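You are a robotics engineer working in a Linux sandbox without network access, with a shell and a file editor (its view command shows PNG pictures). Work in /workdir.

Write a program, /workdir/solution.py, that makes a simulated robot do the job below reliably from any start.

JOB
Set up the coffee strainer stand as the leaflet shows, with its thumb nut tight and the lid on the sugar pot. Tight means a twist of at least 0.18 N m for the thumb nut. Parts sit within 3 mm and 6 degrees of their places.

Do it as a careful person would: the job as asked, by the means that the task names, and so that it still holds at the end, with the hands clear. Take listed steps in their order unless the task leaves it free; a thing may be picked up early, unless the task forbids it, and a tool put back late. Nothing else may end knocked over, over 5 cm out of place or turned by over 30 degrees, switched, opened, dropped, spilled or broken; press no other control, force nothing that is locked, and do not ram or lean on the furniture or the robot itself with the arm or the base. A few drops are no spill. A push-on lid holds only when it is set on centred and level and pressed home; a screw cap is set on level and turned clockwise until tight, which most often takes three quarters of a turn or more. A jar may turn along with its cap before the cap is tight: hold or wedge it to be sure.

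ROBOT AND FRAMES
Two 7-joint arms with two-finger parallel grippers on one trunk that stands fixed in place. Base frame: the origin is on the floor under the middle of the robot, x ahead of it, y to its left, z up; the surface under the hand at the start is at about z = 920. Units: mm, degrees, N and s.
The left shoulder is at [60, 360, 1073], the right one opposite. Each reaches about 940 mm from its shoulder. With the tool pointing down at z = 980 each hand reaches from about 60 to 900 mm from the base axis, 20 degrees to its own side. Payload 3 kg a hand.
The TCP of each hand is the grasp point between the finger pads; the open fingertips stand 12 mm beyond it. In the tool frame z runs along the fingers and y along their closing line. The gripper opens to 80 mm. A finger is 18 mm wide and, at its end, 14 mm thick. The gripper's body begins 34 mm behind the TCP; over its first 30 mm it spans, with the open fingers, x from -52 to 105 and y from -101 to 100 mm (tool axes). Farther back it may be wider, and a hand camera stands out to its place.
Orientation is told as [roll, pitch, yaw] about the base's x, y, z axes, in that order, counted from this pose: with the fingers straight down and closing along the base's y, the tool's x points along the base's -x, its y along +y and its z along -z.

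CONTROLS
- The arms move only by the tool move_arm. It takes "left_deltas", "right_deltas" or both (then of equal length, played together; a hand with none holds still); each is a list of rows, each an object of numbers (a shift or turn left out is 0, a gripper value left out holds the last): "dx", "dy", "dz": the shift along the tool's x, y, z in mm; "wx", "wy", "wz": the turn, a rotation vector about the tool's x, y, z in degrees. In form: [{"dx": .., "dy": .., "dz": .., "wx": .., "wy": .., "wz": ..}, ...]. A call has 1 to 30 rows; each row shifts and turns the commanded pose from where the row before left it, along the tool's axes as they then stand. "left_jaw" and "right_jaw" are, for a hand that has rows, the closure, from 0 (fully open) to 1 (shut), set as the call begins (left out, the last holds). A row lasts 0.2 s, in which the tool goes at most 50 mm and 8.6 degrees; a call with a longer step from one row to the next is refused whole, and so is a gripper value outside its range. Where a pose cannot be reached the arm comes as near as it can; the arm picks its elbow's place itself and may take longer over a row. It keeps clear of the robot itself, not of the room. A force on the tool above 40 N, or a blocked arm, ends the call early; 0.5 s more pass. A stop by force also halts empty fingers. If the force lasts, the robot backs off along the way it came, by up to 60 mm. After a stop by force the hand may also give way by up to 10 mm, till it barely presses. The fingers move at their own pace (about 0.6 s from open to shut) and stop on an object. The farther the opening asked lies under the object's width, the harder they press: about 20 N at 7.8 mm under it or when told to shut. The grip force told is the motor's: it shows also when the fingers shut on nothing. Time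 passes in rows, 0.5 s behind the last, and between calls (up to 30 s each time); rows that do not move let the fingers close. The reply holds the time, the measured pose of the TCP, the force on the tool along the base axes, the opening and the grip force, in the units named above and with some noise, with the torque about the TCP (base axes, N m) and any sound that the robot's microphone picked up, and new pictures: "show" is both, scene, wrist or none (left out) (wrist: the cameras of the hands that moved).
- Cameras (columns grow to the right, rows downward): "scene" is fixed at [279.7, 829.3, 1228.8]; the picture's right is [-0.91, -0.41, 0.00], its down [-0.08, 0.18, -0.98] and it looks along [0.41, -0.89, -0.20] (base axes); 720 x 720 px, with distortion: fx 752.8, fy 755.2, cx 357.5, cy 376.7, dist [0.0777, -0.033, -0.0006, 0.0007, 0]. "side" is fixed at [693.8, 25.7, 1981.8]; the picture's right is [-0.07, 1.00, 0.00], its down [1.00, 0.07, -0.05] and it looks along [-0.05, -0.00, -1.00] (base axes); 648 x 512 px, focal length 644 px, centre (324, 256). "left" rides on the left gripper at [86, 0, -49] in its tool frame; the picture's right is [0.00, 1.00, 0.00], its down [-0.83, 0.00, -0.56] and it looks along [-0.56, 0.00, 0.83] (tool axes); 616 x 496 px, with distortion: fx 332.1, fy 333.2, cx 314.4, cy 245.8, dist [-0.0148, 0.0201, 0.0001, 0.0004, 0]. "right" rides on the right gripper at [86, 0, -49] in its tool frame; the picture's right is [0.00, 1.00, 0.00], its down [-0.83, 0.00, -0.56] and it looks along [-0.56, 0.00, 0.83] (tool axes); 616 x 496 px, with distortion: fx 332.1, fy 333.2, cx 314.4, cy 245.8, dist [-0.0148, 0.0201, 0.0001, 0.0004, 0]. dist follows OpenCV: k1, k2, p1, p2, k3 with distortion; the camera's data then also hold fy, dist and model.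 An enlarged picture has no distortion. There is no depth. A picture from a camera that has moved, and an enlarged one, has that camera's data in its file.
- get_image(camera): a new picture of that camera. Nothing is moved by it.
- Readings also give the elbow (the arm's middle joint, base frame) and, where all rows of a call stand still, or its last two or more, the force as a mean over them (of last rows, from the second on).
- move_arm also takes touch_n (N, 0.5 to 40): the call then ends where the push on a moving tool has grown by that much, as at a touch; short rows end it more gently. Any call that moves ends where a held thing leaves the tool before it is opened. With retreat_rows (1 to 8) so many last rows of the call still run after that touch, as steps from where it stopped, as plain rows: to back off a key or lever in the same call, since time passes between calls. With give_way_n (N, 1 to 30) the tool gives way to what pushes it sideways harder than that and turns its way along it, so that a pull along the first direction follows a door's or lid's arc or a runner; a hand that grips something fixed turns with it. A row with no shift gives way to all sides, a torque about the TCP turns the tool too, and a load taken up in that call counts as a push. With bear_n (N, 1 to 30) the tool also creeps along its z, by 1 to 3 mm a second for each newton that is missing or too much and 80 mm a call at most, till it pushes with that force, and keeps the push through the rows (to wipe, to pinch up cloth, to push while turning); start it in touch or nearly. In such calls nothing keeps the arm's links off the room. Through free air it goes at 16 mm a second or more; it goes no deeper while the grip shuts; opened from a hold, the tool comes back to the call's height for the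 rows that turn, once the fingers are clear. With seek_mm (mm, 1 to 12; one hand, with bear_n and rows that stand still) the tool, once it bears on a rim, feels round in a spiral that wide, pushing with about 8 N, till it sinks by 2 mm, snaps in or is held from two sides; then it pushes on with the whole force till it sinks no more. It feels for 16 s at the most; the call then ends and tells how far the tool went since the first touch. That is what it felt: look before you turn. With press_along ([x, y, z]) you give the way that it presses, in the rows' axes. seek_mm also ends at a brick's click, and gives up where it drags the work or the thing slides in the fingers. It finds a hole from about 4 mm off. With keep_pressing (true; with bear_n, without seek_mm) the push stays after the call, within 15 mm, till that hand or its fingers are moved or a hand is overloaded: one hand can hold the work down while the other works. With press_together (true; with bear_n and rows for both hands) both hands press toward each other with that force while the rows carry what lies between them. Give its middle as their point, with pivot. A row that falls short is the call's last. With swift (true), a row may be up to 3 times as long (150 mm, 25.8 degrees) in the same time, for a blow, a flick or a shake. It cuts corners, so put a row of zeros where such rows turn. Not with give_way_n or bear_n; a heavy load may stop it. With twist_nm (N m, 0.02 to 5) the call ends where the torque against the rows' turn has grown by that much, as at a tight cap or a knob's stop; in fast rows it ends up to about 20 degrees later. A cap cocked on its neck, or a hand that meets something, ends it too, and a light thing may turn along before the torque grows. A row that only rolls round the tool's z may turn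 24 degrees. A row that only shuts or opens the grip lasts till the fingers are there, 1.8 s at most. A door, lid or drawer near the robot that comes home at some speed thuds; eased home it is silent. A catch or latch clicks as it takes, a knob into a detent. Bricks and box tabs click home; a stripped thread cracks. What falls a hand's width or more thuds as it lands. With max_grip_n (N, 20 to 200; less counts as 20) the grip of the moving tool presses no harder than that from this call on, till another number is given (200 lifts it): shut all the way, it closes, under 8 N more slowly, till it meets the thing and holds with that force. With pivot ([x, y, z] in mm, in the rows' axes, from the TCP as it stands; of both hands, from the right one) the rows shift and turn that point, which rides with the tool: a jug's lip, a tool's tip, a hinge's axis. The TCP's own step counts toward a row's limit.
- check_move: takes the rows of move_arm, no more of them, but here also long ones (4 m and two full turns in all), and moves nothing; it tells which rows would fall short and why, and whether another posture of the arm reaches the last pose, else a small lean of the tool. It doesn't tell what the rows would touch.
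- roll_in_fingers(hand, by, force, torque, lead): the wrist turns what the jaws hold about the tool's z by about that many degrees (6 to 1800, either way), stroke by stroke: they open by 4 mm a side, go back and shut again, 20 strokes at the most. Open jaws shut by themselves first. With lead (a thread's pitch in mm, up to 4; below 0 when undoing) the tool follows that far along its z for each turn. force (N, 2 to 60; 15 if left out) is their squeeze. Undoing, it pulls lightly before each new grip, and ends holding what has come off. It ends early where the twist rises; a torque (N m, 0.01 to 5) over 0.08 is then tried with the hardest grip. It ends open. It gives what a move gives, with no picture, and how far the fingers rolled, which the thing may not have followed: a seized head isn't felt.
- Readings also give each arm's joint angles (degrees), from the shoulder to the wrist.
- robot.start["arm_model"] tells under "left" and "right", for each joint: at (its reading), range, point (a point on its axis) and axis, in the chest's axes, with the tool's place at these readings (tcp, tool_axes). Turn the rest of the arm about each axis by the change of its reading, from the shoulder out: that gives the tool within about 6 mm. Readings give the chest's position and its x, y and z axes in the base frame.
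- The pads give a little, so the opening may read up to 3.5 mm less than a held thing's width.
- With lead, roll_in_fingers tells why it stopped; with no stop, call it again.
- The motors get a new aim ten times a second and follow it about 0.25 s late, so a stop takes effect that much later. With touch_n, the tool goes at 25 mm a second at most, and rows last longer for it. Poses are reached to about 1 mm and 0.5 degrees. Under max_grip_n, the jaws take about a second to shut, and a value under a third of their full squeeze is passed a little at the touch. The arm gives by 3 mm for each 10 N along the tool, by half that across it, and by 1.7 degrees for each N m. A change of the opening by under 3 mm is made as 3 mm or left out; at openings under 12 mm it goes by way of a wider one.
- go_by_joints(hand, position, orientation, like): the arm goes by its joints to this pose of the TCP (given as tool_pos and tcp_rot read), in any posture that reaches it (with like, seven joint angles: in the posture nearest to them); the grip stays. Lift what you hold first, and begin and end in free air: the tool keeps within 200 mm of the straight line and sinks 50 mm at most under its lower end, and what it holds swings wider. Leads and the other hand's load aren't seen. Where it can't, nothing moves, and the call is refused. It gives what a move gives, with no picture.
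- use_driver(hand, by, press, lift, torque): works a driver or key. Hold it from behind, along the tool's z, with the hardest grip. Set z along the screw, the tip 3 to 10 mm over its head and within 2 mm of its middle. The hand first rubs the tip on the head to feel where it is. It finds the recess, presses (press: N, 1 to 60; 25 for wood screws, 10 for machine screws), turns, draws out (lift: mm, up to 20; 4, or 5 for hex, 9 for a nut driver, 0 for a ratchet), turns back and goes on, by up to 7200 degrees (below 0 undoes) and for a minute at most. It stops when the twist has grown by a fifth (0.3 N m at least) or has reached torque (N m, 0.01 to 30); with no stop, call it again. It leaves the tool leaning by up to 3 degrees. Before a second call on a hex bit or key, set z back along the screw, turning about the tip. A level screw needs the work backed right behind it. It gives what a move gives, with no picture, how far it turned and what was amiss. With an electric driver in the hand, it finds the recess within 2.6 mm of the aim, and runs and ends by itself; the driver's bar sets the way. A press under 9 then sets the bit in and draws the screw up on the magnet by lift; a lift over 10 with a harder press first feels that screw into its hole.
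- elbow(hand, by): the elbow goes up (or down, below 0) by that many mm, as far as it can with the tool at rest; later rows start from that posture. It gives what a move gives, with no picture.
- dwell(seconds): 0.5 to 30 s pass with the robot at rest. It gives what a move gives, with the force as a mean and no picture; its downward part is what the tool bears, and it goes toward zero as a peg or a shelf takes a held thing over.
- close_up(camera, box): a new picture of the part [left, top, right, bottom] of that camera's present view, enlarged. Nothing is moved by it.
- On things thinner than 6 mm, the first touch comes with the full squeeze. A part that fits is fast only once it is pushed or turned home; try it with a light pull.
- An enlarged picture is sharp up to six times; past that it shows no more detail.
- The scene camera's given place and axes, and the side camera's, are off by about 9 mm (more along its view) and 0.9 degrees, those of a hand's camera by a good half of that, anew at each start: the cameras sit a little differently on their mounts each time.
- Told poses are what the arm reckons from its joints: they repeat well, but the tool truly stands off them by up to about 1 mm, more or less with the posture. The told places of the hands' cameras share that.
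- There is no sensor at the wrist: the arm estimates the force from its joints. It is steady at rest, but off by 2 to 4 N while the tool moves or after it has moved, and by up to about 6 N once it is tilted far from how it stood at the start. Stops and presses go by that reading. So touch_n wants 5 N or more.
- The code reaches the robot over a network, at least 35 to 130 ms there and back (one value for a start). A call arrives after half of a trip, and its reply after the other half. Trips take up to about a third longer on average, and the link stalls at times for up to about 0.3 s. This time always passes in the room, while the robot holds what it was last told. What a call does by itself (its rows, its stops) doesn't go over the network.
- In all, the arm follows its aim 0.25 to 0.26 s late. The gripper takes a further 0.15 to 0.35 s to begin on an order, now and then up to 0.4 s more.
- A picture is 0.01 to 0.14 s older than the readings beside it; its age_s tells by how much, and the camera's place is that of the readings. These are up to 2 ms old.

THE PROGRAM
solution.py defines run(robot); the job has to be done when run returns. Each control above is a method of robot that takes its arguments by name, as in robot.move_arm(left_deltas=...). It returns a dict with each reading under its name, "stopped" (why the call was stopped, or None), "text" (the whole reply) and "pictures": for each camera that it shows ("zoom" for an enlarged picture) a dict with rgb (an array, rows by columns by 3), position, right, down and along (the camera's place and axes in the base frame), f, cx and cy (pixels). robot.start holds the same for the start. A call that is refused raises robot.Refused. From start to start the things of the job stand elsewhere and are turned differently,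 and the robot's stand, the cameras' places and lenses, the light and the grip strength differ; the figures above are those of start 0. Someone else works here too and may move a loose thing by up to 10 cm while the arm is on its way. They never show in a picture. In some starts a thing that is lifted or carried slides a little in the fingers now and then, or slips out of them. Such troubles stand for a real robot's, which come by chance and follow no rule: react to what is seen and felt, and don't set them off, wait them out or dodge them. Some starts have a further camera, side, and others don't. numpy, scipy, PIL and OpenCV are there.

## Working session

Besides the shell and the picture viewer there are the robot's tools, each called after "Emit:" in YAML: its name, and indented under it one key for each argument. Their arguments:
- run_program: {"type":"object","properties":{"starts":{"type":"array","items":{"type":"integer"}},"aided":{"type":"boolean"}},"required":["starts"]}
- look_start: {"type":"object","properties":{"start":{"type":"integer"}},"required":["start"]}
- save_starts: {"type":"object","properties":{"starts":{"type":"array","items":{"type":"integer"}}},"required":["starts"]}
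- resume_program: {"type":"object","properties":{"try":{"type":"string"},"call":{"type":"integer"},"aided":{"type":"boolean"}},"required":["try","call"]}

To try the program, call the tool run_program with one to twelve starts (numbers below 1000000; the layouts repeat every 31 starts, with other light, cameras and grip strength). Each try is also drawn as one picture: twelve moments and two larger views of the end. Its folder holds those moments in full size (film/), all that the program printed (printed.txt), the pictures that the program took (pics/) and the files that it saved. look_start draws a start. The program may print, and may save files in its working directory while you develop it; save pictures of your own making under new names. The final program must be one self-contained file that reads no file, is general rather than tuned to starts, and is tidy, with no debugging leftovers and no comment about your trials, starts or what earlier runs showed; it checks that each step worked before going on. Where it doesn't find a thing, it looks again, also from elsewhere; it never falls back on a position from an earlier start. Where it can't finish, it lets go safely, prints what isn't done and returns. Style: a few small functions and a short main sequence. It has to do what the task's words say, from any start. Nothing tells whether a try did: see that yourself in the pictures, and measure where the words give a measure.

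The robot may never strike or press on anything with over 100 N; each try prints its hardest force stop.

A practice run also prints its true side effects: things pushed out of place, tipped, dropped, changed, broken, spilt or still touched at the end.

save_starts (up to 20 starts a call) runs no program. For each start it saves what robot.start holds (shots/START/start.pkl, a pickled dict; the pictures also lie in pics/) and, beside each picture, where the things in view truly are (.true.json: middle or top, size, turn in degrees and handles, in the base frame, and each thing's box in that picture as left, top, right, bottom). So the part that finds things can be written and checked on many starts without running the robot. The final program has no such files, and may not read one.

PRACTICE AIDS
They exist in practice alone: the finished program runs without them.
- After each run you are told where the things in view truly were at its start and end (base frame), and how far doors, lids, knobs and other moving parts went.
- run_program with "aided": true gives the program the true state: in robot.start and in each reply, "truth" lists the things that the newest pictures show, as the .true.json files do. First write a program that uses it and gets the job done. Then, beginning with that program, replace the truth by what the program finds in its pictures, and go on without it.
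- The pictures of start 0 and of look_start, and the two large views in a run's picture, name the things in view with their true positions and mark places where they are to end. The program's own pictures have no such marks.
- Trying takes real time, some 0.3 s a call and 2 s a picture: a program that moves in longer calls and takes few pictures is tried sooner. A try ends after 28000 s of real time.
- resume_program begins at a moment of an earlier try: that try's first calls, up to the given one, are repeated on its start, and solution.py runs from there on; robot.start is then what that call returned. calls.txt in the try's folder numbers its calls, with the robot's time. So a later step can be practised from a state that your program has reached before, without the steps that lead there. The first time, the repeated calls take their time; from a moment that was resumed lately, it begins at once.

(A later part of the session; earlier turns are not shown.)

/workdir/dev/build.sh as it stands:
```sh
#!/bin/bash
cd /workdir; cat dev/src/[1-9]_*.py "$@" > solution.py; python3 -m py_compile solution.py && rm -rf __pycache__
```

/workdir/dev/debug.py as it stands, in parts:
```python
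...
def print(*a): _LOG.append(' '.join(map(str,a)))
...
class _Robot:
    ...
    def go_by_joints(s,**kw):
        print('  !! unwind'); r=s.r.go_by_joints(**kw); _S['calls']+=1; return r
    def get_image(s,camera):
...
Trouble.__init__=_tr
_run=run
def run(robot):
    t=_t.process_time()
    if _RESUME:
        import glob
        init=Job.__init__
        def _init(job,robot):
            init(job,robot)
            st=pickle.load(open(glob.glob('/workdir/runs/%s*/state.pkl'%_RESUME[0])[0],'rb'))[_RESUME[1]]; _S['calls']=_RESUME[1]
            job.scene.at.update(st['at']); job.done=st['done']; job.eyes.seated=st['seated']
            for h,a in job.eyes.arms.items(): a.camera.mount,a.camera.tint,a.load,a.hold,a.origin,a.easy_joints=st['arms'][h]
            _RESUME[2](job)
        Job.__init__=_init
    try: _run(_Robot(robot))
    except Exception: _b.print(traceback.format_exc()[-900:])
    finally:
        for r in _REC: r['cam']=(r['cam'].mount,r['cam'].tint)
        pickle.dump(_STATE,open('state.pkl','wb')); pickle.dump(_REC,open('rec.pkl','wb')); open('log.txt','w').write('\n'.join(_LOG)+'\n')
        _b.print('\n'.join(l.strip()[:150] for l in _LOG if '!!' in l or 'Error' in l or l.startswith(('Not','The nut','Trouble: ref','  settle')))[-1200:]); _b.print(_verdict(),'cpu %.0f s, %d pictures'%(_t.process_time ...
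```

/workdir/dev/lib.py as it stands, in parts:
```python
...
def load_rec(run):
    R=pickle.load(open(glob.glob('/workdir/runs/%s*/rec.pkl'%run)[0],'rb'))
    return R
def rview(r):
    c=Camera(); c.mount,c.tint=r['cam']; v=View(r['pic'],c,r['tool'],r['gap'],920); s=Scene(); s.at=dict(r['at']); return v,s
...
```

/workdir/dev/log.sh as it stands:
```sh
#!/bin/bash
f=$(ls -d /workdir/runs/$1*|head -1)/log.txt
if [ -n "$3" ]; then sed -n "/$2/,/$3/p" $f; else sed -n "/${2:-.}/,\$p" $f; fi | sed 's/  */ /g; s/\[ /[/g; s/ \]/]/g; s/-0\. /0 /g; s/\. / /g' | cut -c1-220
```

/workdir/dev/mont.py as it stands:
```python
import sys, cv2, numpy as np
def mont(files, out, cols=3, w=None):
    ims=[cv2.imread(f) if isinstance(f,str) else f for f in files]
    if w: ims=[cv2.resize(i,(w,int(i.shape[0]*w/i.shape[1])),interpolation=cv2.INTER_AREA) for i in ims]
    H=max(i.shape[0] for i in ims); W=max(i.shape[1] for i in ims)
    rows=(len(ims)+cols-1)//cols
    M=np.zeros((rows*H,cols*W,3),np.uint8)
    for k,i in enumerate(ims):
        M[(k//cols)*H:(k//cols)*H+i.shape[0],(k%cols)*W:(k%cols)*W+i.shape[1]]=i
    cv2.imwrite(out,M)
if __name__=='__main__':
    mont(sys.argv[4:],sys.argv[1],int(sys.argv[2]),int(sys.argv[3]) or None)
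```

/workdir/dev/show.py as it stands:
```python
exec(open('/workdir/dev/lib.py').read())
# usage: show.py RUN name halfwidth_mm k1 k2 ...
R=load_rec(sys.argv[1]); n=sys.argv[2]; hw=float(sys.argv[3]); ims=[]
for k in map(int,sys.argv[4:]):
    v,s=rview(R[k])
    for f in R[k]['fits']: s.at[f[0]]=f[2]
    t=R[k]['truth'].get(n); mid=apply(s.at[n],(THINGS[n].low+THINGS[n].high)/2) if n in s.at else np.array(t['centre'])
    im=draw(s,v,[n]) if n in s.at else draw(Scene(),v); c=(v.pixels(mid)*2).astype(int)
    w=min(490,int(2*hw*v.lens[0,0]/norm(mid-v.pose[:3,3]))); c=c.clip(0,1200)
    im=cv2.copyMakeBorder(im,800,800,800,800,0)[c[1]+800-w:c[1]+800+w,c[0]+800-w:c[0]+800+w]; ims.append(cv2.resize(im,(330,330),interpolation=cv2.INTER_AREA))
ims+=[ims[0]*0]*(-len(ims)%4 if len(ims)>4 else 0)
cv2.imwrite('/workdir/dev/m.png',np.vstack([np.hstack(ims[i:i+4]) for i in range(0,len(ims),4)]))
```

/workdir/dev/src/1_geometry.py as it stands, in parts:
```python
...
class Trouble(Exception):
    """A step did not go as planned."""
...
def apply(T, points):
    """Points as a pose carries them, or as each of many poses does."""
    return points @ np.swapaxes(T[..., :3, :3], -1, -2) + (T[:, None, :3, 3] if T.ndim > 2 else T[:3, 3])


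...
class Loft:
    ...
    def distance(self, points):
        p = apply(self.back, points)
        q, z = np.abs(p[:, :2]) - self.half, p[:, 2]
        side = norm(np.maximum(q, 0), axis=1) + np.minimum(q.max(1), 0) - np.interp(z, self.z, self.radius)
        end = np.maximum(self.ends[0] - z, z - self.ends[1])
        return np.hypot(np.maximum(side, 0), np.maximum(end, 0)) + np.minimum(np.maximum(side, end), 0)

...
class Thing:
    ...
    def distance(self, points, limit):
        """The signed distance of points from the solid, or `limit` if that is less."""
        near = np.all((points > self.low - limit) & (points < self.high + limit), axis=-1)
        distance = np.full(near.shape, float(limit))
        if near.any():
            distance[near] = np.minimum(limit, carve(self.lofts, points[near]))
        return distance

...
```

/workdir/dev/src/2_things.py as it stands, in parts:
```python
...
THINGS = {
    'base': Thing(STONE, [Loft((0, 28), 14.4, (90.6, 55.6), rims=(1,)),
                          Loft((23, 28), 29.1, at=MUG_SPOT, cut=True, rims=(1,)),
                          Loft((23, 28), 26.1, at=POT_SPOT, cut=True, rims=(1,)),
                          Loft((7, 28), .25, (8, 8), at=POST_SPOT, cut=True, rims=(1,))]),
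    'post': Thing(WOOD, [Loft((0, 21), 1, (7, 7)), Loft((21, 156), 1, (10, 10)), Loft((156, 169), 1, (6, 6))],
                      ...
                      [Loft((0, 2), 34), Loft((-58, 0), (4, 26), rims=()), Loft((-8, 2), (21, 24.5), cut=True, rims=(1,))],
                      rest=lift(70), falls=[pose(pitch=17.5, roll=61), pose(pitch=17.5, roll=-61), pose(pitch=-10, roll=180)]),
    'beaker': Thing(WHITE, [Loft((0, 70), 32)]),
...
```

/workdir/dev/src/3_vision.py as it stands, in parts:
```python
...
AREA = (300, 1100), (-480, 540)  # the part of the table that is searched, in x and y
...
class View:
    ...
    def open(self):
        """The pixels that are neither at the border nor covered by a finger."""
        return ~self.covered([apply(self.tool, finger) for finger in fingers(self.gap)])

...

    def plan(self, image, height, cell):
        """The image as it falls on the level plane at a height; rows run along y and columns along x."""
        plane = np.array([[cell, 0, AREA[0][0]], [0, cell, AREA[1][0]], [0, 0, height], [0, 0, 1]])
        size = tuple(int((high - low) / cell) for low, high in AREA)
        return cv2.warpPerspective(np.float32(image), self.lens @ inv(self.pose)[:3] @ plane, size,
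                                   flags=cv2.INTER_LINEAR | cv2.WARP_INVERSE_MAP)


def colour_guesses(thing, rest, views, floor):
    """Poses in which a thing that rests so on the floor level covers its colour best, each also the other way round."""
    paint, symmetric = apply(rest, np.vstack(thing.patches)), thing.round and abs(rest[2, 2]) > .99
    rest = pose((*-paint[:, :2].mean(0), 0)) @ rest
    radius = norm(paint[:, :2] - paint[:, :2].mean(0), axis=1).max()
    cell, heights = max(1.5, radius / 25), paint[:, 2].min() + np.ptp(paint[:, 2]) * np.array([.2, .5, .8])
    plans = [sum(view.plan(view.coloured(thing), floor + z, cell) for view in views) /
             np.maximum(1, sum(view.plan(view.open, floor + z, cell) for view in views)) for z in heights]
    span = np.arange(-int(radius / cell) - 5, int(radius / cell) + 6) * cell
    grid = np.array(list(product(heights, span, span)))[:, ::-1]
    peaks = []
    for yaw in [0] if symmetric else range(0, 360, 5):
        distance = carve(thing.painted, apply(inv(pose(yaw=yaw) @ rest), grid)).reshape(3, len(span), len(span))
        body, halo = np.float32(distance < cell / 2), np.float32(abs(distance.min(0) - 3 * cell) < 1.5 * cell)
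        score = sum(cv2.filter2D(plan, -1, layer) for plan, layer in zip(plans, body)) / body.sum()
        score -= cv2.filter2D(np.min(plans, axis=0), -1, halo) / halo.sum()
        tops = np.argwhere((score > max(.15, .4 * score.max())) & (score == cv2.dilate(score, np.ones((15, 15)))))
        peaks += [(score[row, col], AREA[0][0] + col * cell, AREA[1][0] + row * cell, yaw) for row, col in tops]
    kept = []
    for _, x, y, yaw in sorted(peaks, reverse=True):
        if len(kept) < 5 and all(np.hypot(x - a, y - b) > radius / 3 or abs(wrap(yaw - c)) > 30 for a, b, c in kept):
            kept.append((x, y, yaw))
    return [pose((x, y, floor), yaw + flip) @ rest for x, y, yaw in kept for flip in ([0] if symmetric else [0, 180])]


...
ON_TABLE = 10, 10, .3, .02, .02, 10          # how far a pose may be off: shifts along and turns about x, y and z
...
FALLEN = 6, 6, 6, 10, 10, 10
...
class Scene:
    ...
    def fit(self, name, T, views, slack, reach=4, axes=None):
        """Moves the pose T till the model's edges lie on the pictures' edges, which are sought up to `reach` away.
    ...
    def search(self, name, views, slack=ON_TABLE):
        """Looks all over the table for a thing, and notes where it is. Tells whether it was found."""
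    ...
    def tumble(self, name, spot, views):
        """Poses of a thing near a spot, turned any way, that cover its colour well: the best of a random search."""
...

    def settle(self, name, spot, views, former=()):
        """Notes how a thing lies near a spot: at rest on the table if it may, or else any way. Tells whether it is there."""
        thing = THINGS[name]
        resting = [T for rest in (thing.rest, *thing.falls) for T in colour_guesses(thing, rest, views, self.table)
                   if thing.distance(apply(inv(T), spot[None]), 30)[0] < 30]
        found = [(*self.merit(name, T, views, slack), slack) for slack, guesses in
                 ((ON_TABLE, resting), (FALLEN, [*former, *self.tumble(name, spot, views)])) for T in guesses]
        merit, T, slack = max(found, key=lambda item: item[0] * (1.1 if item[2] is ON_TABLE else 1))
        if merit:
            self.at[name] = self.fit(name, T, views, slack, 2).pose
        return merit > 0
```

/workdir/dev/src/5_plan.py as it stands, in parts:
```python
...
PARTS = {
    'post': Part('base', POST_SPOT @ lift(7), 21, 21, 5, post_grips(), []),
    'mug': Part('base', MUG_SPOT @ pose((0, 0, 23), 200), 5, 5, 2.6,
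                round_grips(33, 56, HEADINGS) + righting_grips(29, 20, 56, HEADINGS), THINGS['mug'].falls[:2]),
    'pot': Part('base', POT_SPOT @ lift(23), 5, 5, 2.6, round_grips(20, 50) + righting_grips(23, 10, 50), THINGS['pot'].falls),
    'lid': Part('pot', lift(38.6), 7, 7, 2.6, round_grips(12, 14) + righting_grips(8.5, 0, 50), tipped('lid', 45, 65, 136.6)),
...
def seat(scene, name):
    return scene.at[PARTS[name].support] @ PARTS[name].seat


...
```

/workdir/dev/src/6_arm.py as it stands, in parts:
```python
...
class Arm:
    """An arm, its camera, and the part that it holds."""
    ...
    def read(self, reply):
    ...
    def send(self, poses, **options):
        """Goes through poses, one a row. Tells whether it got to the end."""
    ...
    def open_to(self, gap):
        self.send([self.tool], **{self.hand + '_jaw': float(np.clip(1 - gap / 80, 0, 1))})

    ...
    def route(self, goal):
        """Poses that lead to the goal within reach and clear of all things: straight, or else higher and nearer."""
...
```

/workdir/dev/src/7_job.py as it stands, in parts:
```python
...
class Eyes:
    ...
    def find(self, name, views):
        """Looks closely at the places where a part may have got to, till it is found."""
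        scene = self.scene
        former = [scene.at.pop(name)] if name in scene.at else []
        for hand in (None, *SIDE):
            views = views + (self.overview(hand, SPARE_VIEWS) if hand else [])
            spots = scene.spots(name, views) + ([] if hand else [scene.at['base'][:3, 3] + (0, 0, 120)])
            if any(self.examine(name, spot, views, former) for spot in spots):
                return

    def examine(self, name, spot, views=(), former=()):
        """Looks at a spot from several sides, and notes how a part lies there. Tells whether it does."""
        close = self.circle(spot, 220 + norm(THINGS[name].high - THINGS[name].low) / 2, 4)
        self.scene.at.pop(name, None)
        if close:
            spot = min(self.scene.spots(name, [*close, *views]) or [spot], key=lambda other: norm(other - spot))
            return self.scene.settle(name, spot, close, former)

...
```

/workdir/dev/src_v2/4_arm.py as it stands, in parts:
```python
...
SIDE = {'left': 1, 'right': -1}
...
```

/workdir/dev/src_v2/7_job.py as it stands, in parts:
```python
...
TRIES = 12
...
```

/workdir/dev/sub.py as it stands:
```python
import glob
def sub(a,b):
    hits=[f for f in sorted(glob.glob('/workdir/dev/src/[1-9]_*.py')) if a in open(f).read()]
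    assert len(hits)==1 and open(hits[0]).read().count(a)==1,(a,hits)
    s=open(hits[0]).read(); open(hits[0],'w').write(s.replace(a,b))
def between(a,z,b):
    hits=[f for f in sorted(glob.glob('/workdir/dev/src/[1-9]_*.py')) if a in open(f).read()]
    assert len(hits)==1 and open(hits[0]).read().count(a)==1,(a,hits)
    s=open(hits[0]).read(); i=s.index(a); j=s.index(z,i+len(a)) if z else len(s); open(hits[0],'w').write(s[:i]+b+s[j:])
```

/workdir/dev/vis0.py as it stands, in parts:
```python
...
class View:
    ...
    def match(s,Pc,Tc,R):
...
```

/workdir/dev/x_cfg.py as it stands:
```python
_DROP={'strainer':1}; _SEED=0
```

```bash
cat /tmp/bash_jobs.1000/151dc682c127/stdout | tr -s ' '
```

```text
031_start52 strainer 94 False spot 54 True [ 1.9 -2. -0.5] 62 63 54s
031_start52 strainer 98 False spot 38 False 63 54s
031_start52 strainer 105 False spot 53 True [ 1.7 -1.2 -0.6] 62 63 52s
031_start52 strainer 112 False spot 54 True [ 1.6 -1.5 -0.7] 62 63 52s
031_start52 strainer 123 True spot 54 True [ 1.7 -1.1 -0.7] 62 63 55s
031_start52 strainer 148 True spot 54 True [ 2. -2.1 0.1] 64 63 51s
031_start53 mug 37 True spot 20 True [-0.1 0.2 0.3] 0 0 56s
031_start53 lid 75 True spot 6 True [-0.2 -0.6 0.7] 0 0 27s
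031_start53 ring arm 100 True spot 3 True [-0.2 -0. -0.2] 0 0 25s
031_start53 strainer 138 True spot 49 True [-0.3 0.1 0.1] 62 63 51s
031_start55 nut 90 True spot 2 True [ 0.4 -1.5 0.2] 0 0 22s
031_start55 nut 106 True spot 2 True [ 0.1 -1.5 -0.8] 180 180 19s
037_start54 mug 30 True spot 19 True [-0.1 0. 0.4] 0 0 34s
037_start54 ring arm 107 True spot 51 False 2 22s
037_start54 strainer 111 True spot 53 False 2 45s
037_start56 mug 34 True spot 13 True [-0.9 -1.4 -0.3] 90 90 52s
037_start56 mug 58 True spot 24 True [ 1.7 -1. 0.2] 0 0 51s
037_start56 mug 74 True spot 11 True [ 1.4 -0.8 0.3] 90 90 50s
037_start56 pot 164 True spot 16 True [-0.4 -3.3 1.7] 1 0 21s
037_start56 nut 191 True spot 2 True [ 0.4 -1.3 0.9] 0 0 19s
037_start57 mug 32 True spot 14 True [1.2 0.3 0.7] 90 90 52s
037_start57 mug 59 True spot 14 True [0.6 0.5 0.4] 90 90 50s
037_start57 mug 152 True spot 14 True [0.7 0.5 0.2] 90 90 50s
037_start60 lid 188 True spot 193 False 7 24s
037_start62 lid 61 True spot 6 True [-1.9 0.1 1.5] 0 0 28s
025_start37 post 20 True spot 9 True [1.2 0.1 0.2] 90 90 12s
025_start37 pot 117 True spot 16 False 5 21s
025_start37 pot 150 True spot 4 True [ 0.1 -1.1 3. ] 179 0 21s
025_start37 pot 183 True spot 4 True [ 0.1 -1.2 3.5] 179 0 21s
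025_start40 pot 43 True spot 10 True [ 0.7 0.3 -0.2] 90 90 21s
030_start48 mug 32 True spot 31 True [-0.5 0.8 -0.3] 0 0 52s
030_start50 mug 31 True spot 34 True [-1.3 0.3 0.2] 0 0 51s
030_start50 ring arm 86 True spot 26 True [ 0.1 -0.7 0. ] 6 7 20s
030_start50 nut 102 True spot 3 True [-1. 0.7 1.1] 0 0 20s
030_start50 nut 118 True spot 3 True [-1.5 0.5 1.1] 0 0 22s
030_start51 post 25 True spot 3 True [-0.6 0.4 -0.5] 90 90 13s
030_start51 ring arm 85 True spot 25 True [-0.6 -0.2 -0.7] 0 0 25s
030_start51 nut 141 False spot 6 True [-0.8 0.3 0.6] 30 31 21s
030_start51 nut 148 False spot 6 True [-0.9 -0.1 0.2] 30 31 21s
030_start59 post 20 True spot 4 True [-1.2 -0.8 -0.3] 90 90 12s
030_start59 post 33 True spot 1 True [-1. -0.5 -0.2] 90 90 12s
030_start59 post 49 True spot 0 True [-0.2 -0.2 -0.3] 90 90 12s
030_start59 nut 131 True spot 2 True [0. 0.1 0.3] 0 0 22s
```

```bash
cd /workdir; cat > /tmp/a.py <<'E'
exec(open('/workdir/dev/lib.py').read())
import cProfile,pstats
R=load_rec('037_start57'); ks=(59,60,61,62); V=[rview(R[k])[0] for k in ks]; s=rview(R[59])[1]; s.at.pop('mug',None)
cProfile.run("s.settle('mug',np.array([600,245,950.]),V)",'/tmp/p')
pstats.Stats('/tmp/p').sort_stats('cumtime').print_stats(16)
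E
python3 /tmp/a.py | tail -20 | cut -c1-130; python3 dev/show.py 025_start37 pot 60 150 151 152 153
```

```text
   ncalls  tottime  percall  cumtime  percall filename:lineno(function)
        1    0.000    0.000   55.304   55.304 {built-in method builtins.exec}
        1    0.000    0.000   55.304   55.304 <string>:1(<module>)
        1    0.001    0.001   55.304   55.304 <string>:543(settle)
       64    0.006    0.000   30.704    0.480 <string>:532(merit)
        4    0.276    0.069   22.232    5.558 <string>:339(colour_guesses)
      129    0.102    0.001   19.979    0.155 <string>:426(fit)
     1152   18.248    0.016   18.248    0.016 {filter2D}
     1796    0.591    0.000   15.456    0.009 <string>:395(shown)
      193    0.041    0.000   14.985    0.078 <string>:406(marks)
      376    0.209    0.001   14.208    0.038 {built-in method builtins.sum}
     1152    0.018    0.000   13.685    0.012 <string>:353(<genexpr>)
     1860    0.106    0.000    9.210    0.005 <string>:390(distance)
    18576    2.854    0.000    8.761    0.000 <string>:186(distance)
   229346    6.534    0.000    7.129    0.000 <string>:56(apply)
   214259    6.643    0.000    6.643    0.000 {method 'reduce' of 'numpy.ufunc' objects}
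      645    0.275    0.000    6.478    0.010 <string>:364(least_misfit)
```

```bash
cd /workdir; cat > /tmp/e.py <<'E'
from sub import *
between('    def plan(self, image','def colour_guesses','''    def plan(self, image, height, cell, area=AREA):
        """The image as it falls on the level plane at a height; rows run along y and columns along x."""
        plane = np.array([[cell, 0, area[0][0]], [0, cell, area[1][0]], [0, 0, height], [0, 0, 1]])
        size = tuple(int((high - low) / cell) for low, high in area)
        return cv2.warpPerspective(np.float32(image), self.lens @ inv(self.pose)[:3] @ plane, size,
                                   flags=cv2.INTER_LINEAR | cv2.WARP_INVERSE_MAP)


''')
sub('def colour_guesses(thing, rest, views, floor):','def colour_guesses(thing, rest, views, floor, area=AREA):')
sub('floor + z, cell) for view in views) /','floor + z, cell, area) for view in views) /')
sub('floor + z, cell) for view in views)) for z','floor + z, cell, area) for view in views)) for z')
sub('AREA[0][0] + col * cell, AREA[1][0] + row * cell, yaw)','area[0][0] + col * cell, area[1][0] + row * cell, yaw)')
between('    def settle(self','','''    def settle(self, name, spot, views, expected=()):
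        """Notes how a thing lies near a spot, and tells whether it is there. Rests and expected poses count a little more."""
        thing, area = THINGS[name], spot[:2, None] + (-150, 150)
        resting = [T for rest in (thing.rest, *thing.falls) for T in colour_guesses(thing, rest, views, self.table, area)
                   if thing.distance(apply(inv(T), spot[None]), 30)[0] < 30]
        kinds = (resting, ON_TABLE, 1.1), (expected, FALLEN, 1.1), (self.tumble(name, spot, views), FALLEN, 1)
        found = [(*self.merit(name, T, views, slack), slack, weight) for guesses, slack, weight in kinds for T in guesses]
        merit, T, slack, _ = max(found, key=lambda item: item[0] * item[3])
        if merit:
            self.at[name] = self.fit(name, T, views, slack, 2).pose
        return merit > 0
''')
sub('''        former = [scene.at.pop(name)] if name in scene.at else []
        for hand in (None, *SIDE):''','''        expected = [scene.at.pop(name)] if name in scene.at else []
        expected += [seat(scene, name)] if PARTS[name].support in scene.at else []
        for hand in (None, *SIDE):''')
sub('if any(self.examine(name, spot, views, former) for spot in spots):','if any(self.examine(name, spot, views, expected) for spot in spots):')
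sub('def examine(self, name, spot, views=(), former=()):','def examine(self, name, spot, views=(), expected=()):')
sub('return self.scene.settle(name, spot, close, former)','return self.scene.settle(name, spot, close, expected)')
E
PYTHONPATH=dev python3 /tmp/e.py
cat > dev/x_drop.py <<'E'

_travel=Arm.travel; _rng=None; TRIES=25
def _tv(s,goal):
    global _rng
    import sys
    f=sys._getframe(1)
    if s.load and _rng is None: _rng=np.random.default_rng(int(abs(s.scene.at['base'][0,3]*1000))+_SEED)
    if _DROP.get(s.load,0)>0 and f.f_code.co_name=='put' and f.f_locals['support']:
        p=_DROP[s.load]; _DROP[s.load]-=1
        if _rng.random()<p:
            P=s.route(goal); f=_rng.uniform(.05,1); s.send(P[:max(1,int(f*len(P)))]); n=s.load
            s.load=None; s.open_to(s.gap+10); s.send([s.tool]*3); s.open_to(0); at=s.scene.at.pop(n)
            raise Trouble(f'DROPPED {n} at {f:.2f} {at[:3,3].round()}')
    _travel(s,goal)
Arm.travel=_tv
E
echo "_DROP={'post':.4,'mug':.4,'pot':.7,'lid':1,'ring arm':.6,'nut':1,'strainer':1}; _SEED=0" > dev/x_cfg.py
python3 - <<'E'
s=open('/workdir/dev/debug.py').read()
s=s.replace("print('  !! unwind')","print('  unwind')")
s=s.replace("""_b.print('\\n'.join(l.strip()[:150] for l in _LOG if '!!' in l or 'Error' in l or l.startswith(('Not','The nut','Trouble: ref','  settle')))[-1200:])""","""_b.print(_digest())""")
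s=s.replace("_run=run\n","""def _digest():
    import re
    out=[]
    for l in _LOG:
        if l.startswith('  settle'):
            m=re.match(r'  settle ([a-z ]+) \\[(\\d+).*?\\] (\\w+)(.*)',l); e=re.search(r'err \\[(.*)\\] tilt (\\d+) (\\d+)',l)
            l='%s v%s '%(m[1][:4],m[2])+('e%.0f t%s/%s'%(norm(np.array(e[1].split(),float)),e[2],e[3]) if e else m[3])
        elif '!!' in l: l='\\n'+re.sub(r'\\d+ s, call |the |has |out of the fingers| it should be','',l.strip()[3:])[:150]
        elif l.startswith('The nut'): l='\\ntwist '+l.split()[-3]
        elif l.startswith(('Not','Trouble: ref')): l='\\n'+l
        else: continue
        out.append(l)
    return '; '.join(out).replace('; \\n',' | ')[-1100:]
_run=run
""")
open('/workdir/dev/debug.py','w').write(s)
E
dev/build.sh dev/debug.py dev/x_drop.py dev/x_cfg.py
```

```text
(no output)
```

Emit:
run_program:
  starts: [58,64,65,66,67,68]
  aided: true

```text
start 58: the program ran to its end; ended at 3983 s after 1361 calls; force stops 0; side effects: none; picture: runs/038_start58/film.png
truly, at the start (base frame, mm): soapstone base middle [700.0, 21.0, 934.0], turned -87.0 degrees; square post middle [554.0, 70.0, 931.0], turned 88.0 degrees; enamel mug middle [526.0, 341.0, 949.0], turned 170.0 degrees; sugar pot middle [573.0, -293.0, 943.0], turned 71.0 degrees; sugar pot lid middle [492.0, -78.0, 934.0], turned -108.0 degrees; ring arm middle [727.0, 233.0, 927.0], turned 162.0 degrees; coffee strainer middle [718.0, -228.0, 970.0], turned -81.0 degrees; thumb nut middle [721.0, 355.0, 928.0], turned 61.0 degrees; drip beaker middle [713.0, -194.0, 955.0], turned -121.0 degrees
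truly, at the end (base frame, mm): soapstone base middle [700.0, 20.0, 934.0], turned -88.0 degrees; square post middle [744.0, 62.0, 1019.0], turned -88.0 degrees; enamel mug middle [671.0, 71.0, 972.0], turned 109.0 degrees; sugar pot middle [687.0, -40.0, 966.0], turned 117.0 degrees; sugar pot lid middle [687.0, -39.0, 996.0], turned -63.0 degrees; ring arm middle [695.0, 61.0, 1089.0], turned -89.0 degrees; coffee strainer middle [713.0, -26.0, 957.0], turned -100.0 degrees; thumb nut middle [742.0, 62.0, 1105.0], turned 45.0 degrees
19 e2 t64/64 | [893] no grip is found for strainer; stra v230 e2 t64/64 | [920] no grip is found for strainer; stra v241 e2 t64/64 | [947] no grip is found for strainer; stra v252 e2 t64/64 | [974] no grip is found for strainer; stra v263 e2 t64/64 | [1001] no grip is found for strainer; stra v274 e2 t64/64 | [1028] no grip is found for strainer; stra v285 e2 t64/64 | [1055] no grip is found for strainer; stra v296 e2 t64/64 | [1084] no grip is found for strainer; stra v307 e2 t64/64 | [1112] no grip is found for strainer; stra v318 e2 t64/64 | [1139] no grip is found for strainer; stra v329 e2 t64/64 | [1167] no grip is found for strainer; stra v340 e2 t64/64 | [1194] no grip is found for strainer; stra v351 e2 t64/64 | [1221] no grip is found for strainer; stra v362 e2 t64/64 | [1249] no grip is found for strainer; stra v373 e2 t64/64 | [1276] no grip is found for strainer; stra v384 e2 t64/64 | [1303] no grip is found for strainer; stra v395 e2 t64/64 | [1332] no grip is found for strainer; stra v406 e2 t64/64 | [1359] no grip is found for strainer | Not done: strainer, straighten
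post [0,-2,0] t1 | mug [-1,1,0] t0 y-3 | pot [0,0,0] t0 | lid [-1,0,0] t0 | ring [-1,-4,-1] t1 y-1 | nut [-1,-4,0] t1 | stra [52,35,-120] t64 y-12 cpu 1430 s, 413 pictures

start 64: the program ran to its end; ended at 1391 s after 728 calls; force stops 0; side effects: none; picture: runs/038_start64/film.png
truly, at the start (base frame, mm): soapstone base middle [720.0, 8.0, 934.0], turned -92.0 degrees; square post middle [564.0, 52.0, 931.0], turned 93.0 degrees; enamel mug middle [519.0, 322.0, 949.0], turned -152.0 degrees; sugar pot middle [501.0, 144.0, 943.0], turned -111.0 degrees; sugar pot lid middle [441.0, -76.0, 934.0], turned 130.0 degrees; ring arm middle [684.0, 249.0, 927.0], turned 170.0 degrees; coffee strainer middle [678.0, -220.0, 970.0], turned -61.0 degrees; thumb nut middle [498.0, 35.0, 928.0], turned 153.0 degrees; drip beaker middle [661.0, -189.0, 955.0], turned -101.0 degrees
truly, at the end (base frame, mm): soapstone base middle [720.0, 8.0, 934.0], turned -92.0 degrees; square post middle [768.0, 46.0, 1019.0], turned -91.0 degrees; enamel mug middle [694.0, 61.0, 972.0], turned 106.0 degrees; sugar pot middle [703.0, -51.0, 966.0], turned -94.0 degrees; sugar pot lid middle [703.0, -51.0, 996.0], turned 130.0 degrees; ring arm middle [721.0, 48.0, 1090.0], turned -92.0 degrees; coffee strainer middle [697.0, 14.0, 1076.0], turned -89.0 degrees; thumb nut middle [767.0, 46.0, 1105.0], turned 149.0 degrees

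[34] post been moved; post v18 e1 t90/90 | [149] DROPPED pot at 0.77 [591. -85. 970.]; pot v56 e1 t0/0 | [238] DROPPED lid at 0.42 [ 522.  -68. 1011.]; lid v83 e2 t0/0 | [359] nut slipped ; nut v121 e2 t0/0 | twist 0.36 | [669] DROPPED strainer at 0.99 [ 696.   48. 1177.]; stra v148 e2 t1/2
post [0,0,0] t1 | mug [-1,0,0] t0 y-2 | pot [0,0,0] t0 | lid [0,0,0] t0 | ring [0,0,0] t1 y0 | nut [0,-1,0] t1 | stra [0,1,0] t1 y3 cpu 186 s, 162 pictures

start 65: the program ran to its end; ended at 3615 s after 1327 calls; force stops 0; side effects: none; picture: runs/038_start65/film.png
truly, at the start (base frame, mm): soapstone base middle [689.0, 74.0, 934.0], turned -93.0 degrees; square post middle [565.0, 2.0, 931.0], turned 84.0 degrees; enamel mug middle [578.0, 265.0, 949.0], turned 9.0 degrees; sugar pot middle [492.0, 65.0, 943.0], turned 120.0 degrees; sugar pot lid middle [564.0, -235.0, 934.0], turned 5.0 degrees; ring arm middle [718.0, 272.0, 927.0], turned 52.0 degrees; coffee strainer middle [729.0, -175.0, 970.0], turned -28.0 degrees; thumb nut middle [572.0, 135.0, 928.0], turned 51.0 degrees; drip beaker middle [698.0, -159.0, 955.0], turned -68.0 degrees
truly, at the end (base frame, mm): soapstone base middle [688.0, 74.0, 934.0], turned -93.0 degrees; square post middle [738.0, 111.0, 1019.0], turned -95.0 degrees; enamel mug middle [664.0, 127.0, 972.0], turned 105.0 degrees; sugar pot middle [669.0, 15.0, 966.0], turned -49.0 degrees; sugar pot lid middle [669.0, 14.0, 996.0], turned 134.0 degrees; ring arm middle [691.0, 116.0, 1090.0], turned -96.0 degrees; coffee strainer middle [809.0, -67.0, 954.0], turned -129.0 degrees; thumb nut middle [738.0, 111.0, 1105.0], turned -165.0 degrees
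found for strainer; stra v222 e1 t169/170 | [860] no grip is found for strainer; stra v233 e1 t169/170 | [889] no grip is found for strainer; stra v244 e1 t170/170 | [918] no grip is found for strainer; stra v255 e1 t169/170 | [948] no grip is found for strainer; stra v266 e1 t169/170 | [976] no grip is found for strainer; stra v277 e1 t170/170 | [1005] no grip is found for strainer; stra v288 e1 t169/170 | [1033] no grip is found for strainer; stra v299 e2 t170/170 | [1063] no grip is found for strainer; stra v310 e1 t169/170 | [1092] no grip is found for strainer; stra v321 e1 t169/170 | [1120] no grip is found for strainer; stra v332 e1 t169/170 | [1149] no grip is found for strainer; stra v343 e1 t170/170 | [1179] no grip is found for strainer; stra v354 e1 t169/170 | [1208] no grip is found for strainer; stra v365 e2 t169/170 | [1237] no grip is found for strainer; stra v376 e2 t170/170 | [1265] no grip is found for strainer; stra v387 e1 t170/170 | [1296] no grip is found for strainer; stra v398 e1 t169/170 | [1325] no grip is found for strainer | Not done: strainer, straighten
post [0,1,0] t0 | mug [-1,1,0] t0 y-2 | pot [0,-1,0] t0 | lid [1,-1,0] t0 | ring [-2,1,0] t0 y-3 | nut [0,1,0] t0 | stra [140,152,-122] t170 y-36 cpu 1022 s, 405 pictures

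start 66: the program ran to its end; ended at 1954 s after 1018 calls; force stops 0; side effects: none; picture: runs/038_start66/film.png
truly, at the start (base frame, mm): soapstone base middle [741.0, 28.0, 934.0], turned -89.0 degrees; square post middle [623.0, -48.0, 931.0], turned 79.0 degrees; enamel mug middle [633.0, 201.0, 949.0], turned -135.0 degrees; sugar pot middle [543.0, 0.0, 943.0], turned 27.0 degrees; sugar pot lid middle [479.0, -75.0, 934.0], turned -85.0 degrees; ring arm middle [762.0, 220.0, 927.0], turned -180.0 degrees; coffee strainer middle [747.0, -200.0, 970.0], turned -73.0 degrees; thumb nut middle [515.0, 244.0, 928.0], turned -57.0 degrees; drip beaker middle [737.0, -167.0, 955.0], turned -113.0 degrees
truly, at the end (base frame, mm): soapstone base middle [741.0, 28.0, 934.0], turned -89.0 degrees; square post middle [787.0, 69.0, 1019.0], turned -89.0 degrees; enamel mug middle [713.0, 79.0, 972.0], turned 110.0 degrees; sugar pot middle [728.0, -32.0, 966.0], turned 72.0 degrees; sugar pot lid middle [729.0, -32.0, 996.0], turned -145.0 degrees; ring arm middle [739.0, 68.0, 1089.0], turned -89.0 degrees; coffee strainer middle [717.0, 33.0, 1076.0], turned -88.0 degrees; thumb nut middle [786.0, 69.0, 1105.0], turned 154.0 degrees

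[45] post slipped ; post v20 e0 t90/90 | [86] post shifted | [119] post is not where | [231] DROPPED pot at 0.51 [548. -67. 969.]; pot v80 e1 t0/0 | [316] lid slipped ; lid v106 e1 t0/0 | [368] DROPPED lid at 0.69 [ 650.  -45. 1010.]; lid v122 e1 t0/0 | [495] DROPPED nut at 0.65 [ 673.  142. 1133.]; nut v160 e1 t180/180 | [540] nut slipped ; nut v176 e0 t0/0 | twist 0.34 | [887] DROPPED strainer at 0.92 [ 716.   67. 1178.]; stra v203 False; stra v207 e1 t1/2
post [0,0,0] t1 | mug [-1,1,0] t0 y-1 | pot [0,1,0] t0 | lid [0,2,0] t0 | ring [0,-1,-1] t1 y0 | nut [0,-1,0] t1 | stra [0,0,0] t1 y1 cpu 281 s, 239 pictures

start 67: the program ran to its end; ended at 1953 s after 987 calls; force stops 0; side effects: none; picture: runs/038_start67/film.png
truly, at the start (base frame, mm): soapstone base middle [744.0, 80.0, 934.0], turned -92.0 degrees; square post middle [628.0, 64.0, 931.0], turned 80.0 degrees; enamel mug middle [562.0, 241.0, 949.0], turned -179.0 degrees; sugar pot middle [547.0, -211.0, 943.0], turned 91.0 degrees; sugar pot lid middle [538.0, -51.0, 934.0], turned -43.0 degrees; ring arm middle [790.0, 278.0, 927.0], turned 171.0 degrees; coffee strainer middle [730.0, -200.0, 970.0], turned -17.0 degrees; thumb nut middle [911.0, 374.0, 928.0], turned -58.0 degrees; drip beaker middle [697.0, -190.0, 955.0], turned -57.0 degrees
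truly, at the end (base frame, mm): soapstone base middle [744.0, 80.0, 934.0], turned -92.0 degrees; square post middle [793.0, 119.0, 1019.0], turned 0.0 degrees; enamel mug middle [719.0, 133.0, 972.0], turned 107.0 degrees; sugar pot middle [728.0, 21.0, 966.0], turned 134.0 degrees; sugar pot lid middle [728.0, 21.0, 996.0], turned 159.0 degrees; ring arm middle [746.0, 120.0, 1090.0], turned -92.0 degrees; coffee strainer middle [721.0, 86.0, 1076.0], turned -91.0 degrees; thumb nut middle [792.0, 119.0, 1105.0], turned -99.0 degrees

[37] post is not where; post v19 e2 t90/90 | [198] DROPPED lid at 0.14 [ 545.  -48. 1012.]; lid v68 e2 t0/0 | [289] DROPPED ring arm at 0.41 [ 667.  228. 1133.]; ring v95 e1 t0/0 | [335] ring arm slipped ; ring v110 e0 t0/0 | [416] nut slipped ; nut v137 e1 t0/0 | twist 0.32 | [763] DROPPED strainer at 0.26 [ 696. -192. 1177.]; stra v164 e2 t62/63; stra v179 e1 t62/64 | [848] strainer is not where; stra v192 e1 t64/64 | [891] fingers met something on their way to strainer; stra v206 e1 t62/64
post [-1,1,0] t0 | mug [-1,1,0] t0 y-1 | pot [0,1,0] t0 | lid [0,1,0] t0 | ring [0,1,0] t0 y0 | nut [-1,0,0] t0 | stra [0,1,0] t0 y1 cpu 332 s, 231 pictures

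start 68: the program ran to its end; ended at 1660 s after 863 calls; force stops 0; side effects: none; picture: runs/038_start68/film.png
truly, at the start (base frame, mm): soapstone base middle [738.0, 57.0, 934.0], turned -101.0 degrees; square post middle [614.0, 35.0, 931.0], turned 89.0 degrees; enamel mug middle [496.0, 84.0, 949.0], turned 106.0 degrees; sugar pot middle [636.0, -157.0, 943.0], turned -80.0 degrees; sugar pot lid middle [583.0, -287.0, 934.0], turned -94.0 degrees; ring arm middle [515.0, 239.0, 927.0], turned 103.0 degrees; coffee strainer middle [783.0, -162.0, 970.0], turned -59.0 degrees; thumb nut middle [725.0, 211.0, 928.0], turned 97.0 degrees; drip beaker middle [765.0, -132.0, 955.0], turned -99.0 degrees
truly, at the end (base frame, mm): soapstone base middle [738.0, 57.0, 934.0], turned -101.0 degrees; square post middle [791.0, 88.0, 1019.0], turned -100.0 degrees; enamel mug middle [721.0, 114.0, 972.0], turned 98.0 degrees; sugar pot middle [712.0, 2.0, 966.0], turned 116.0 degrees; sugar pot lid middle [713.0, 2.0, 996.0], turned 72.0 degrees; ring arm middle [745.0, 98.0, 1090.0], turned -102.0 degrees; coffee strainer middle [714.0, 68.0, 1076.0], turned -102.0 degrees; thumb nut middle [790.0, 88.0, 1105.0], turned -168.0 degrees

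[33] post is not where; post v18 e1 t90/90 | [112] DROPPED post at 0.85 [754.  49. 972.]; post v42 e1 t90/90 | [240] DROPPED pot at 0.93 [710.  -4. 971.]; pot v82 e2 t0/0 | [293] DROPPED lid at 0.67 [ 668. -100. 1011.]; lid v98 e1 t0/0 | [379] DROPPED ring arm at 0.44 [ 579.  190. 1134.]; ring v125 e0 t0/0 | [465] DROPPED nut at 0.18 [ 526.  257. 1134.]; nut v152 e1 t0/0 | twist 0.30 | [804] DROPPED strainer at 0.88 [ 723.  102. 1177.]; stra v179 e2 t1/2
post [-1,-1,0] t1 | mug [-2,0,0] t0 y-1 | pot [-1,0,0] t0 | lid [-1,1,0] t0 | ring [-2,-1,0] t1 y-1 | nut [0,-2,0] t1 | stra [-1,-2,0] t1 y-1 cpu 240 s, 193 pictures
```

```bash
cd /workdir; cat > /tmp/a.py <<'E'
import glob,re
for d in sorted(glob.glob('runs/0[23]*/log.txt')):
    L=open(d).read().split('\n'); n=0
    for i,l in enumerate(L):
        if '!!' in l and 'slipped' in l:
            j=max(k for k in range(i) if '] carry' in L[k]); seg=L[j:i]
            name=re.search(r"carry \('([a-z ]+)",L[j])[1]
            ms=[x for x in seg if re.match(r'\s+v\d+ '+name,x)]
            at=lambda x:[round(float(v)) for v in re.search(r'at \[(.*?)\]',x)[1].split()]
            st=[x for x in L[i:i+40] if x.startswith('  settle '+name) and 'True' in x]
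            stop=[x for x in L[max(j,i-3):i] if 'STOP' in x]
            print(d[5:16],name,'meas',len(ms),'put' if any('] put' in x for x in seg) else '','from',at(ms[3]) if len(ms)>3 else '', 'to',re.search(r'True \[(.*?)\]',st[0])[1].split() if st else '', re.search(r'tilt.*',st[0])[0] if st and 'tilt' in st[0] else '', re.findall(r'\] \[([\d\., -]+)\] \[',stop[-1])[:1] if stop else '')
E
python3 /tmp/a.py | tr -d "'"
```

```text
025_start37 post meas 4  from [617, 125, 931] to [620.3, 124.9, 931.1] tilt 90 90 [614.5, 18.4, 980.7]
025_start40 pot meas 5 put from [553, -186, 920] to [636.5, -95.5, 945.1] tilt 91 90 [670.3, -47.6, 1004.7]
030_start50 mug meas 4  from [498, 158, 920] to [496., 158.6, 920.1] tilt 1 0 [498.3, 157.7, 996.6]
030_start50 nut meas 5 put from [529, 52, 921] to [527.1, 50.8, 921.2] tilt 1 0 [530.4, 51.3, 1142.8]
030_start50 nut meas 5 put from [528, 50, 921] to [507.5, 67.7, 921.2] tilt 1 0 [474.9, 88.4, 1152.3]
030_start51 ring arm meas 5  from [760, 368, 919] to [756.8, 379.8, 933.4] tilt 180 0 [759.8, 358.7, 988.3]
030_start59 post meas 4  from [688, 181, 931] to [692.3, 183.1, 930.7] tilt 90 90 [688.2, 125.4, 980.1]
030_start59 post meas 5 put from [584, 170, 930] to [570.6, 172.4, 930.5] tilt 90 90 [593.1, 127.3, 981.6]
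030_start59 nut meas 5 put from [556, 284, 920] to [503., 284.1, 920.4] tilt 0 0 [511.6, 285.0, 1149.8]
030_start59 nut meas 5 put from [502, 285, 920] to [502.4, 285.1, 920.5] tilt 1 0 [504.4, 286.6, 1126.6]
031_start53 lid meas 5 put from [552, -244, 920] to [540.8, -264.6, 920.2] tilt 0 0 [552.4, -244.2, 1038.4]
031_start55 nut meas 5 put from [525, 159, 920] to [555.3, 143.6, 920.2] tilt 1 0 [583.1, 127.6, 1151.4]
031_start55 nut meas 5 put from [553, 144, 920] to [512.4, 180.3, 935.] tilt 177 180 [550.6, 144.4, 1063.0]
037_start56 mug meas 5 put from [647, 290, 919] to [511.5, 211.8, 947.2] tilt 90 90 [565.1, 280.0, 1067.6]
037_start56 mug meas 5  from [512, 183, 920] to [512.5, 184., 920.1] tilt 0 0 [512.0, 181.4, 997.8]
037_start56 mug meas 5 put from [512, 183, 922] to [536.5, 76.2, 948.4] tilt 90 90 [625.3, 108.8, 1019.7]
037_start56 pot meas 4  from [744, -47, 945] to [745.6, -47., 945.4] tilt 1 0 [743.7, -46.0, 1008.0]
037_start56 nut meas 5 put from [630, 180, 920] to [630.4, 179.8, 920.9] tilt 1 0 [600.0, 190.6, 1149.3]
037_start57 mug meas 5 put from [666, 385, 920] to [597.1, 271., 948.9] tilt 91 90 [583.3, 278.9, 1020.8]
038_start64 nut meas 5 put from [498, 34, 920] to [504.6, 36.3, 920.2] tilt 0 0 [496.7, 33.8, 1151.6]
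038_start66 post meas 4  from [641, 42, 930] to [659.9, 34.2, 931.1] tilt 90 90 [622.7, -51.8, 980.1]
038_start66 lid meas 4  from [479, -74, 920] to [479.5, -74.8, 919.3] tilt 0 0 [479.8, -73.5, 976.4]
038_start66 nut meas 5 put from [674, 163, 935] to [509., 276.3, 920.] tilt 0 0 [568.1, 250.3, 970.3]
038_start67 ring arm meas 4  from [652, 212, 920] to [654.6, 221., 920.1] tilt 0 0 [668.9, 262.8, 985.0]
038_start67 nut meas 5 put from [910, 373, 920] to [905.5, 373.9, 920.7] tilt 0 0 [908.1, 372.1, 994.0]
```

```bash
cd /workdir; ls runs/038_start67 runs/038_start67/film; du -sh runs; df -h . | tail -1; dev/log.sh 038_start67 'settle strainer .179' 'call 89[0-9]' | cut -c1-170 | head -40
```

```text
runs/038_start67:
calls.txt
film
film.png
log.txt
pics
printed.txt
rec.pkl
solution.py
state.pkl

runs/038_start67/film:
00_0s.png
01_48s.png
02_133s.png
03_204s.png
04_290s.png
05_465s.png
06_648s.png
07_1003s.png
08_1172s.png
09_1370s.png
10_1746s.png
11_1953s.png
9.4G	runs
/dev/vda        252G   11G   71G  14% /
 settle strainer [179, 180, 181, 182] True [487.6 -114.5 950.8] err [-0.5 -0.6 -0.] tilt 62 64
[1600 s, call 830] do strainer
[1600 s, call 830] carry ('strainer', 'left', 'ring arm', 1.63, [31.0, 17.0, -16.0], [-94.0, 0.0, 45.0], [723.0, 124.0, 1097.0])
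 v183 strainer [0.59, 0.58, 0.52] at [488.1 -113.2 950.8] moved [0.5 1.3 0 0 0 -0.3] err [0 0.5 -0.1] tilt 62 64
 v184 strainer [0.65, 0.67, 0.67] at [487.5 -112.6 950.7] moved [-0.6 0.7 -0.1 0 0 -0.2] err [-0.6 1 -0.1] tilt 62 64
 v185 strainer [0.67, 0.73, 0.73] at [488 -112.5 950.3] moved [0.5 0 -0.4 0 0 0.1] err [-0.2 1.1 -0.5] tilt 62 64
 v186 strainer [0.71, 0.73, 0.82] at [488.7 -113.2 949.7] moved [0.7 -0.7 -0.7 0 0 0.6] err [0.5 0.8 -1.2] tilt 62 64
 aim 4 [0 0.6 1.3] q [16.2, 23.3, 24.2, 112.8, 19.7, 38.4, 56.6]
 !! [1653 s, call 848] the strainer is not where it should be
 v187 strainer [0.26, 0.21, 0.35] at [488.7 -114.9 1028.1] moved [0 0 0 0 0 0.] err [-1.4 -1.1 11.2] tilt 63 53
Trouble: the strainer is not where it should be.
[1653 s, call 848] do recover
 call 852 STOP ['stopped in row 12 (left hand): touch'] [534.8, -73.5, 943.5] [0.6, -2.1, 0.7] 10.9
 settle strainer [192, 193, 194, 195] True [488.5 -116.4 950.] err [0.8 -1.2 -0.] tilt 64 64
 v198* base [0.92] at [745.2 79.8 920.3] moved [0.2 0 0.1 0 0 -0.] err [1.2 -0.2 0.3] tilt 0 0
 v198* post [0.91] at [793.9 118.3 927.2] moved [0.1 0.2 0 0.1 0 -0.] err [0.6 -0.7 0.2] tilt 0 0
 v198* mug [0.68, 0.67, 0.68] at [723.1 120.9 943.4] moved [-0.1 0 0.2 0 0.1 0.] err [1 -1.3 0.3] tilt 1 0
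 v198* lid [0.83] at [728.8 20.5 982.4] moved [0 -0.1 0.5 0 0 0.] err [0.8 -0.5 0.9] tilt 0 0
 v198* ring arm [0.86] at [793.6 118.4 1083.3] moved [0 -0.1 0.1 -0.1 0 -0.] err [0.7 0 0.4] tilt 0 0
 v198* nut [0.66, 0.65, 0.65] at [793.5 118.3 1097.8] moved [0 0.1 0.2 0 -0.2 0.] err [0.5 -0.7 0.8] tilt 1 0
 inspect {'post': [0.4, 2.0], 'mug': [0.6, 1.8], 'pot': [0.0, 0.0], 'lid': [0.6, 0.2], 'ring arm': [0.2, 0.5], 'nut': [0.1, 0.4]} 6
[1755 s, call 882] do strainer
[1755 s, call 882] carry ('strainer', 'left', 'ring arm', 2.31, [31.0, 17.0, -18.0], [-94.0, -0.0, 45.0], [723.0, 124.0, 1097.0])
 v199 strainer [0.77] at [488.2 -115.3 949.9] moved [-0.3 1.1 0 0 0 0.] err [0.5 -0.1 -0.1] tilt 64 64
 v200 strainer [0.81] at [488.4 -115.6 949.9] moved [0.2 -0.4 -0.1 0 0 -0.] err [0.7 -0.5 -0.1] tilt 64 64
 v201 strainer [0.82] at [488.4 -115.3 949.9] moved [0 0.4 0 0 0 -0.] err [0.7 -0.1 -0.1] tilt 64 64
 call 891 STOP ['stopped in row 10 (left hand): touch'] [534.2, -74.5, 942.5] [1.4, -0.7, 0.2] 30.4
```

```bash
cd /workdir; cat > /tmp/a.py <<'E'
exec(open('/workdir/dev/lib.py').read())
import re
for d in sorted(glob.glob('runs/03[78]*')):
    L=open(d+'/log.txt').read()
    if 'do straighten' not in L: continue
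    tail=L[L.rindex('twist'):]; a=re.search(r'v(\d+) strainer',tail); R=load_rec(d[5:]); out=[]
    for k in range(int(a[1]),len(R)):
        t=R[k]['truth']
        if all(n in t for n in ('nut','post','ring arm','base')):
            o=(t['nut']['yaw'],t['post']['yaw'],t['ring arm']['yaw'],t['base']['yaw'])
            if not out or out[-1]!=o: out.append(o)
    print(d[5:],re.findall(r'    twist (.*)',L),'regrasps',len(re.findall(r'  aim',L[L.rindex('do straighten'):]))//2,[tuple(map(int,o)) for o in out])
E
python3 /tmp/a.py; sed -i 's/pose(pitch=17.5, roll=61), pose(pitch=17.5, roll=-61)/pose(pitch=18, roll=62), pose(pitch=18, roll=-62)/' dev/src/2_things.py; dev/build.sh dev/debug.py
```

```text
037_start54 ['0.386 116.0'] regrasps 1 [(116, -84, -85, -84), (118, -83, -84, -84)]
037_start56 ['0.262 49.0'] regrasps 0 [(49, -79, -78, -77), (49, -78, -78, -77)]
037_start57 ['0.328 159.0'] regrasps 1 [(159, -89, -89, -89), (160, -88, -88, -89)]
037_start60 ['0.424 20.0'] regrasps 1 [(20, -91, -89, -91), (18, -93, -90, -91)]
037_start61 ['0.384 173.0'] regrasps 1 [(173, -84, -85, -84), (174, -83, -84, -84)]
037_start62 ['0.307 159.0'] regrasps 1 [(159, -98, -99, -97), (160, -98, -99, -97), (162, -96, -97, -97)]
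037_start63 ['0.338 68.0'] regrasps 1 [(68, -91, -93, -90), (69, -91, -93, -90), (71, -89, -91, -90)]
038_start64 ['0.358 146.0'] regrasps 1 [(146, -93, -95, -92), (148, -92, -93, -92), (149, -91, -92, -92)]
038_start66 ['0.342 154.0'] regrasps 2 [(154, -89, -89, -89)]
038_start67 ['0.324 -102.0'] regrasps 1 [(-102, -3, -94, -92), (-99, 0, -92, -92)]
038_start68 ['0.300 -169.0'] regrasps 1 [(-169, -101, -103, -101), (-168, -100, -102, -101)]
```

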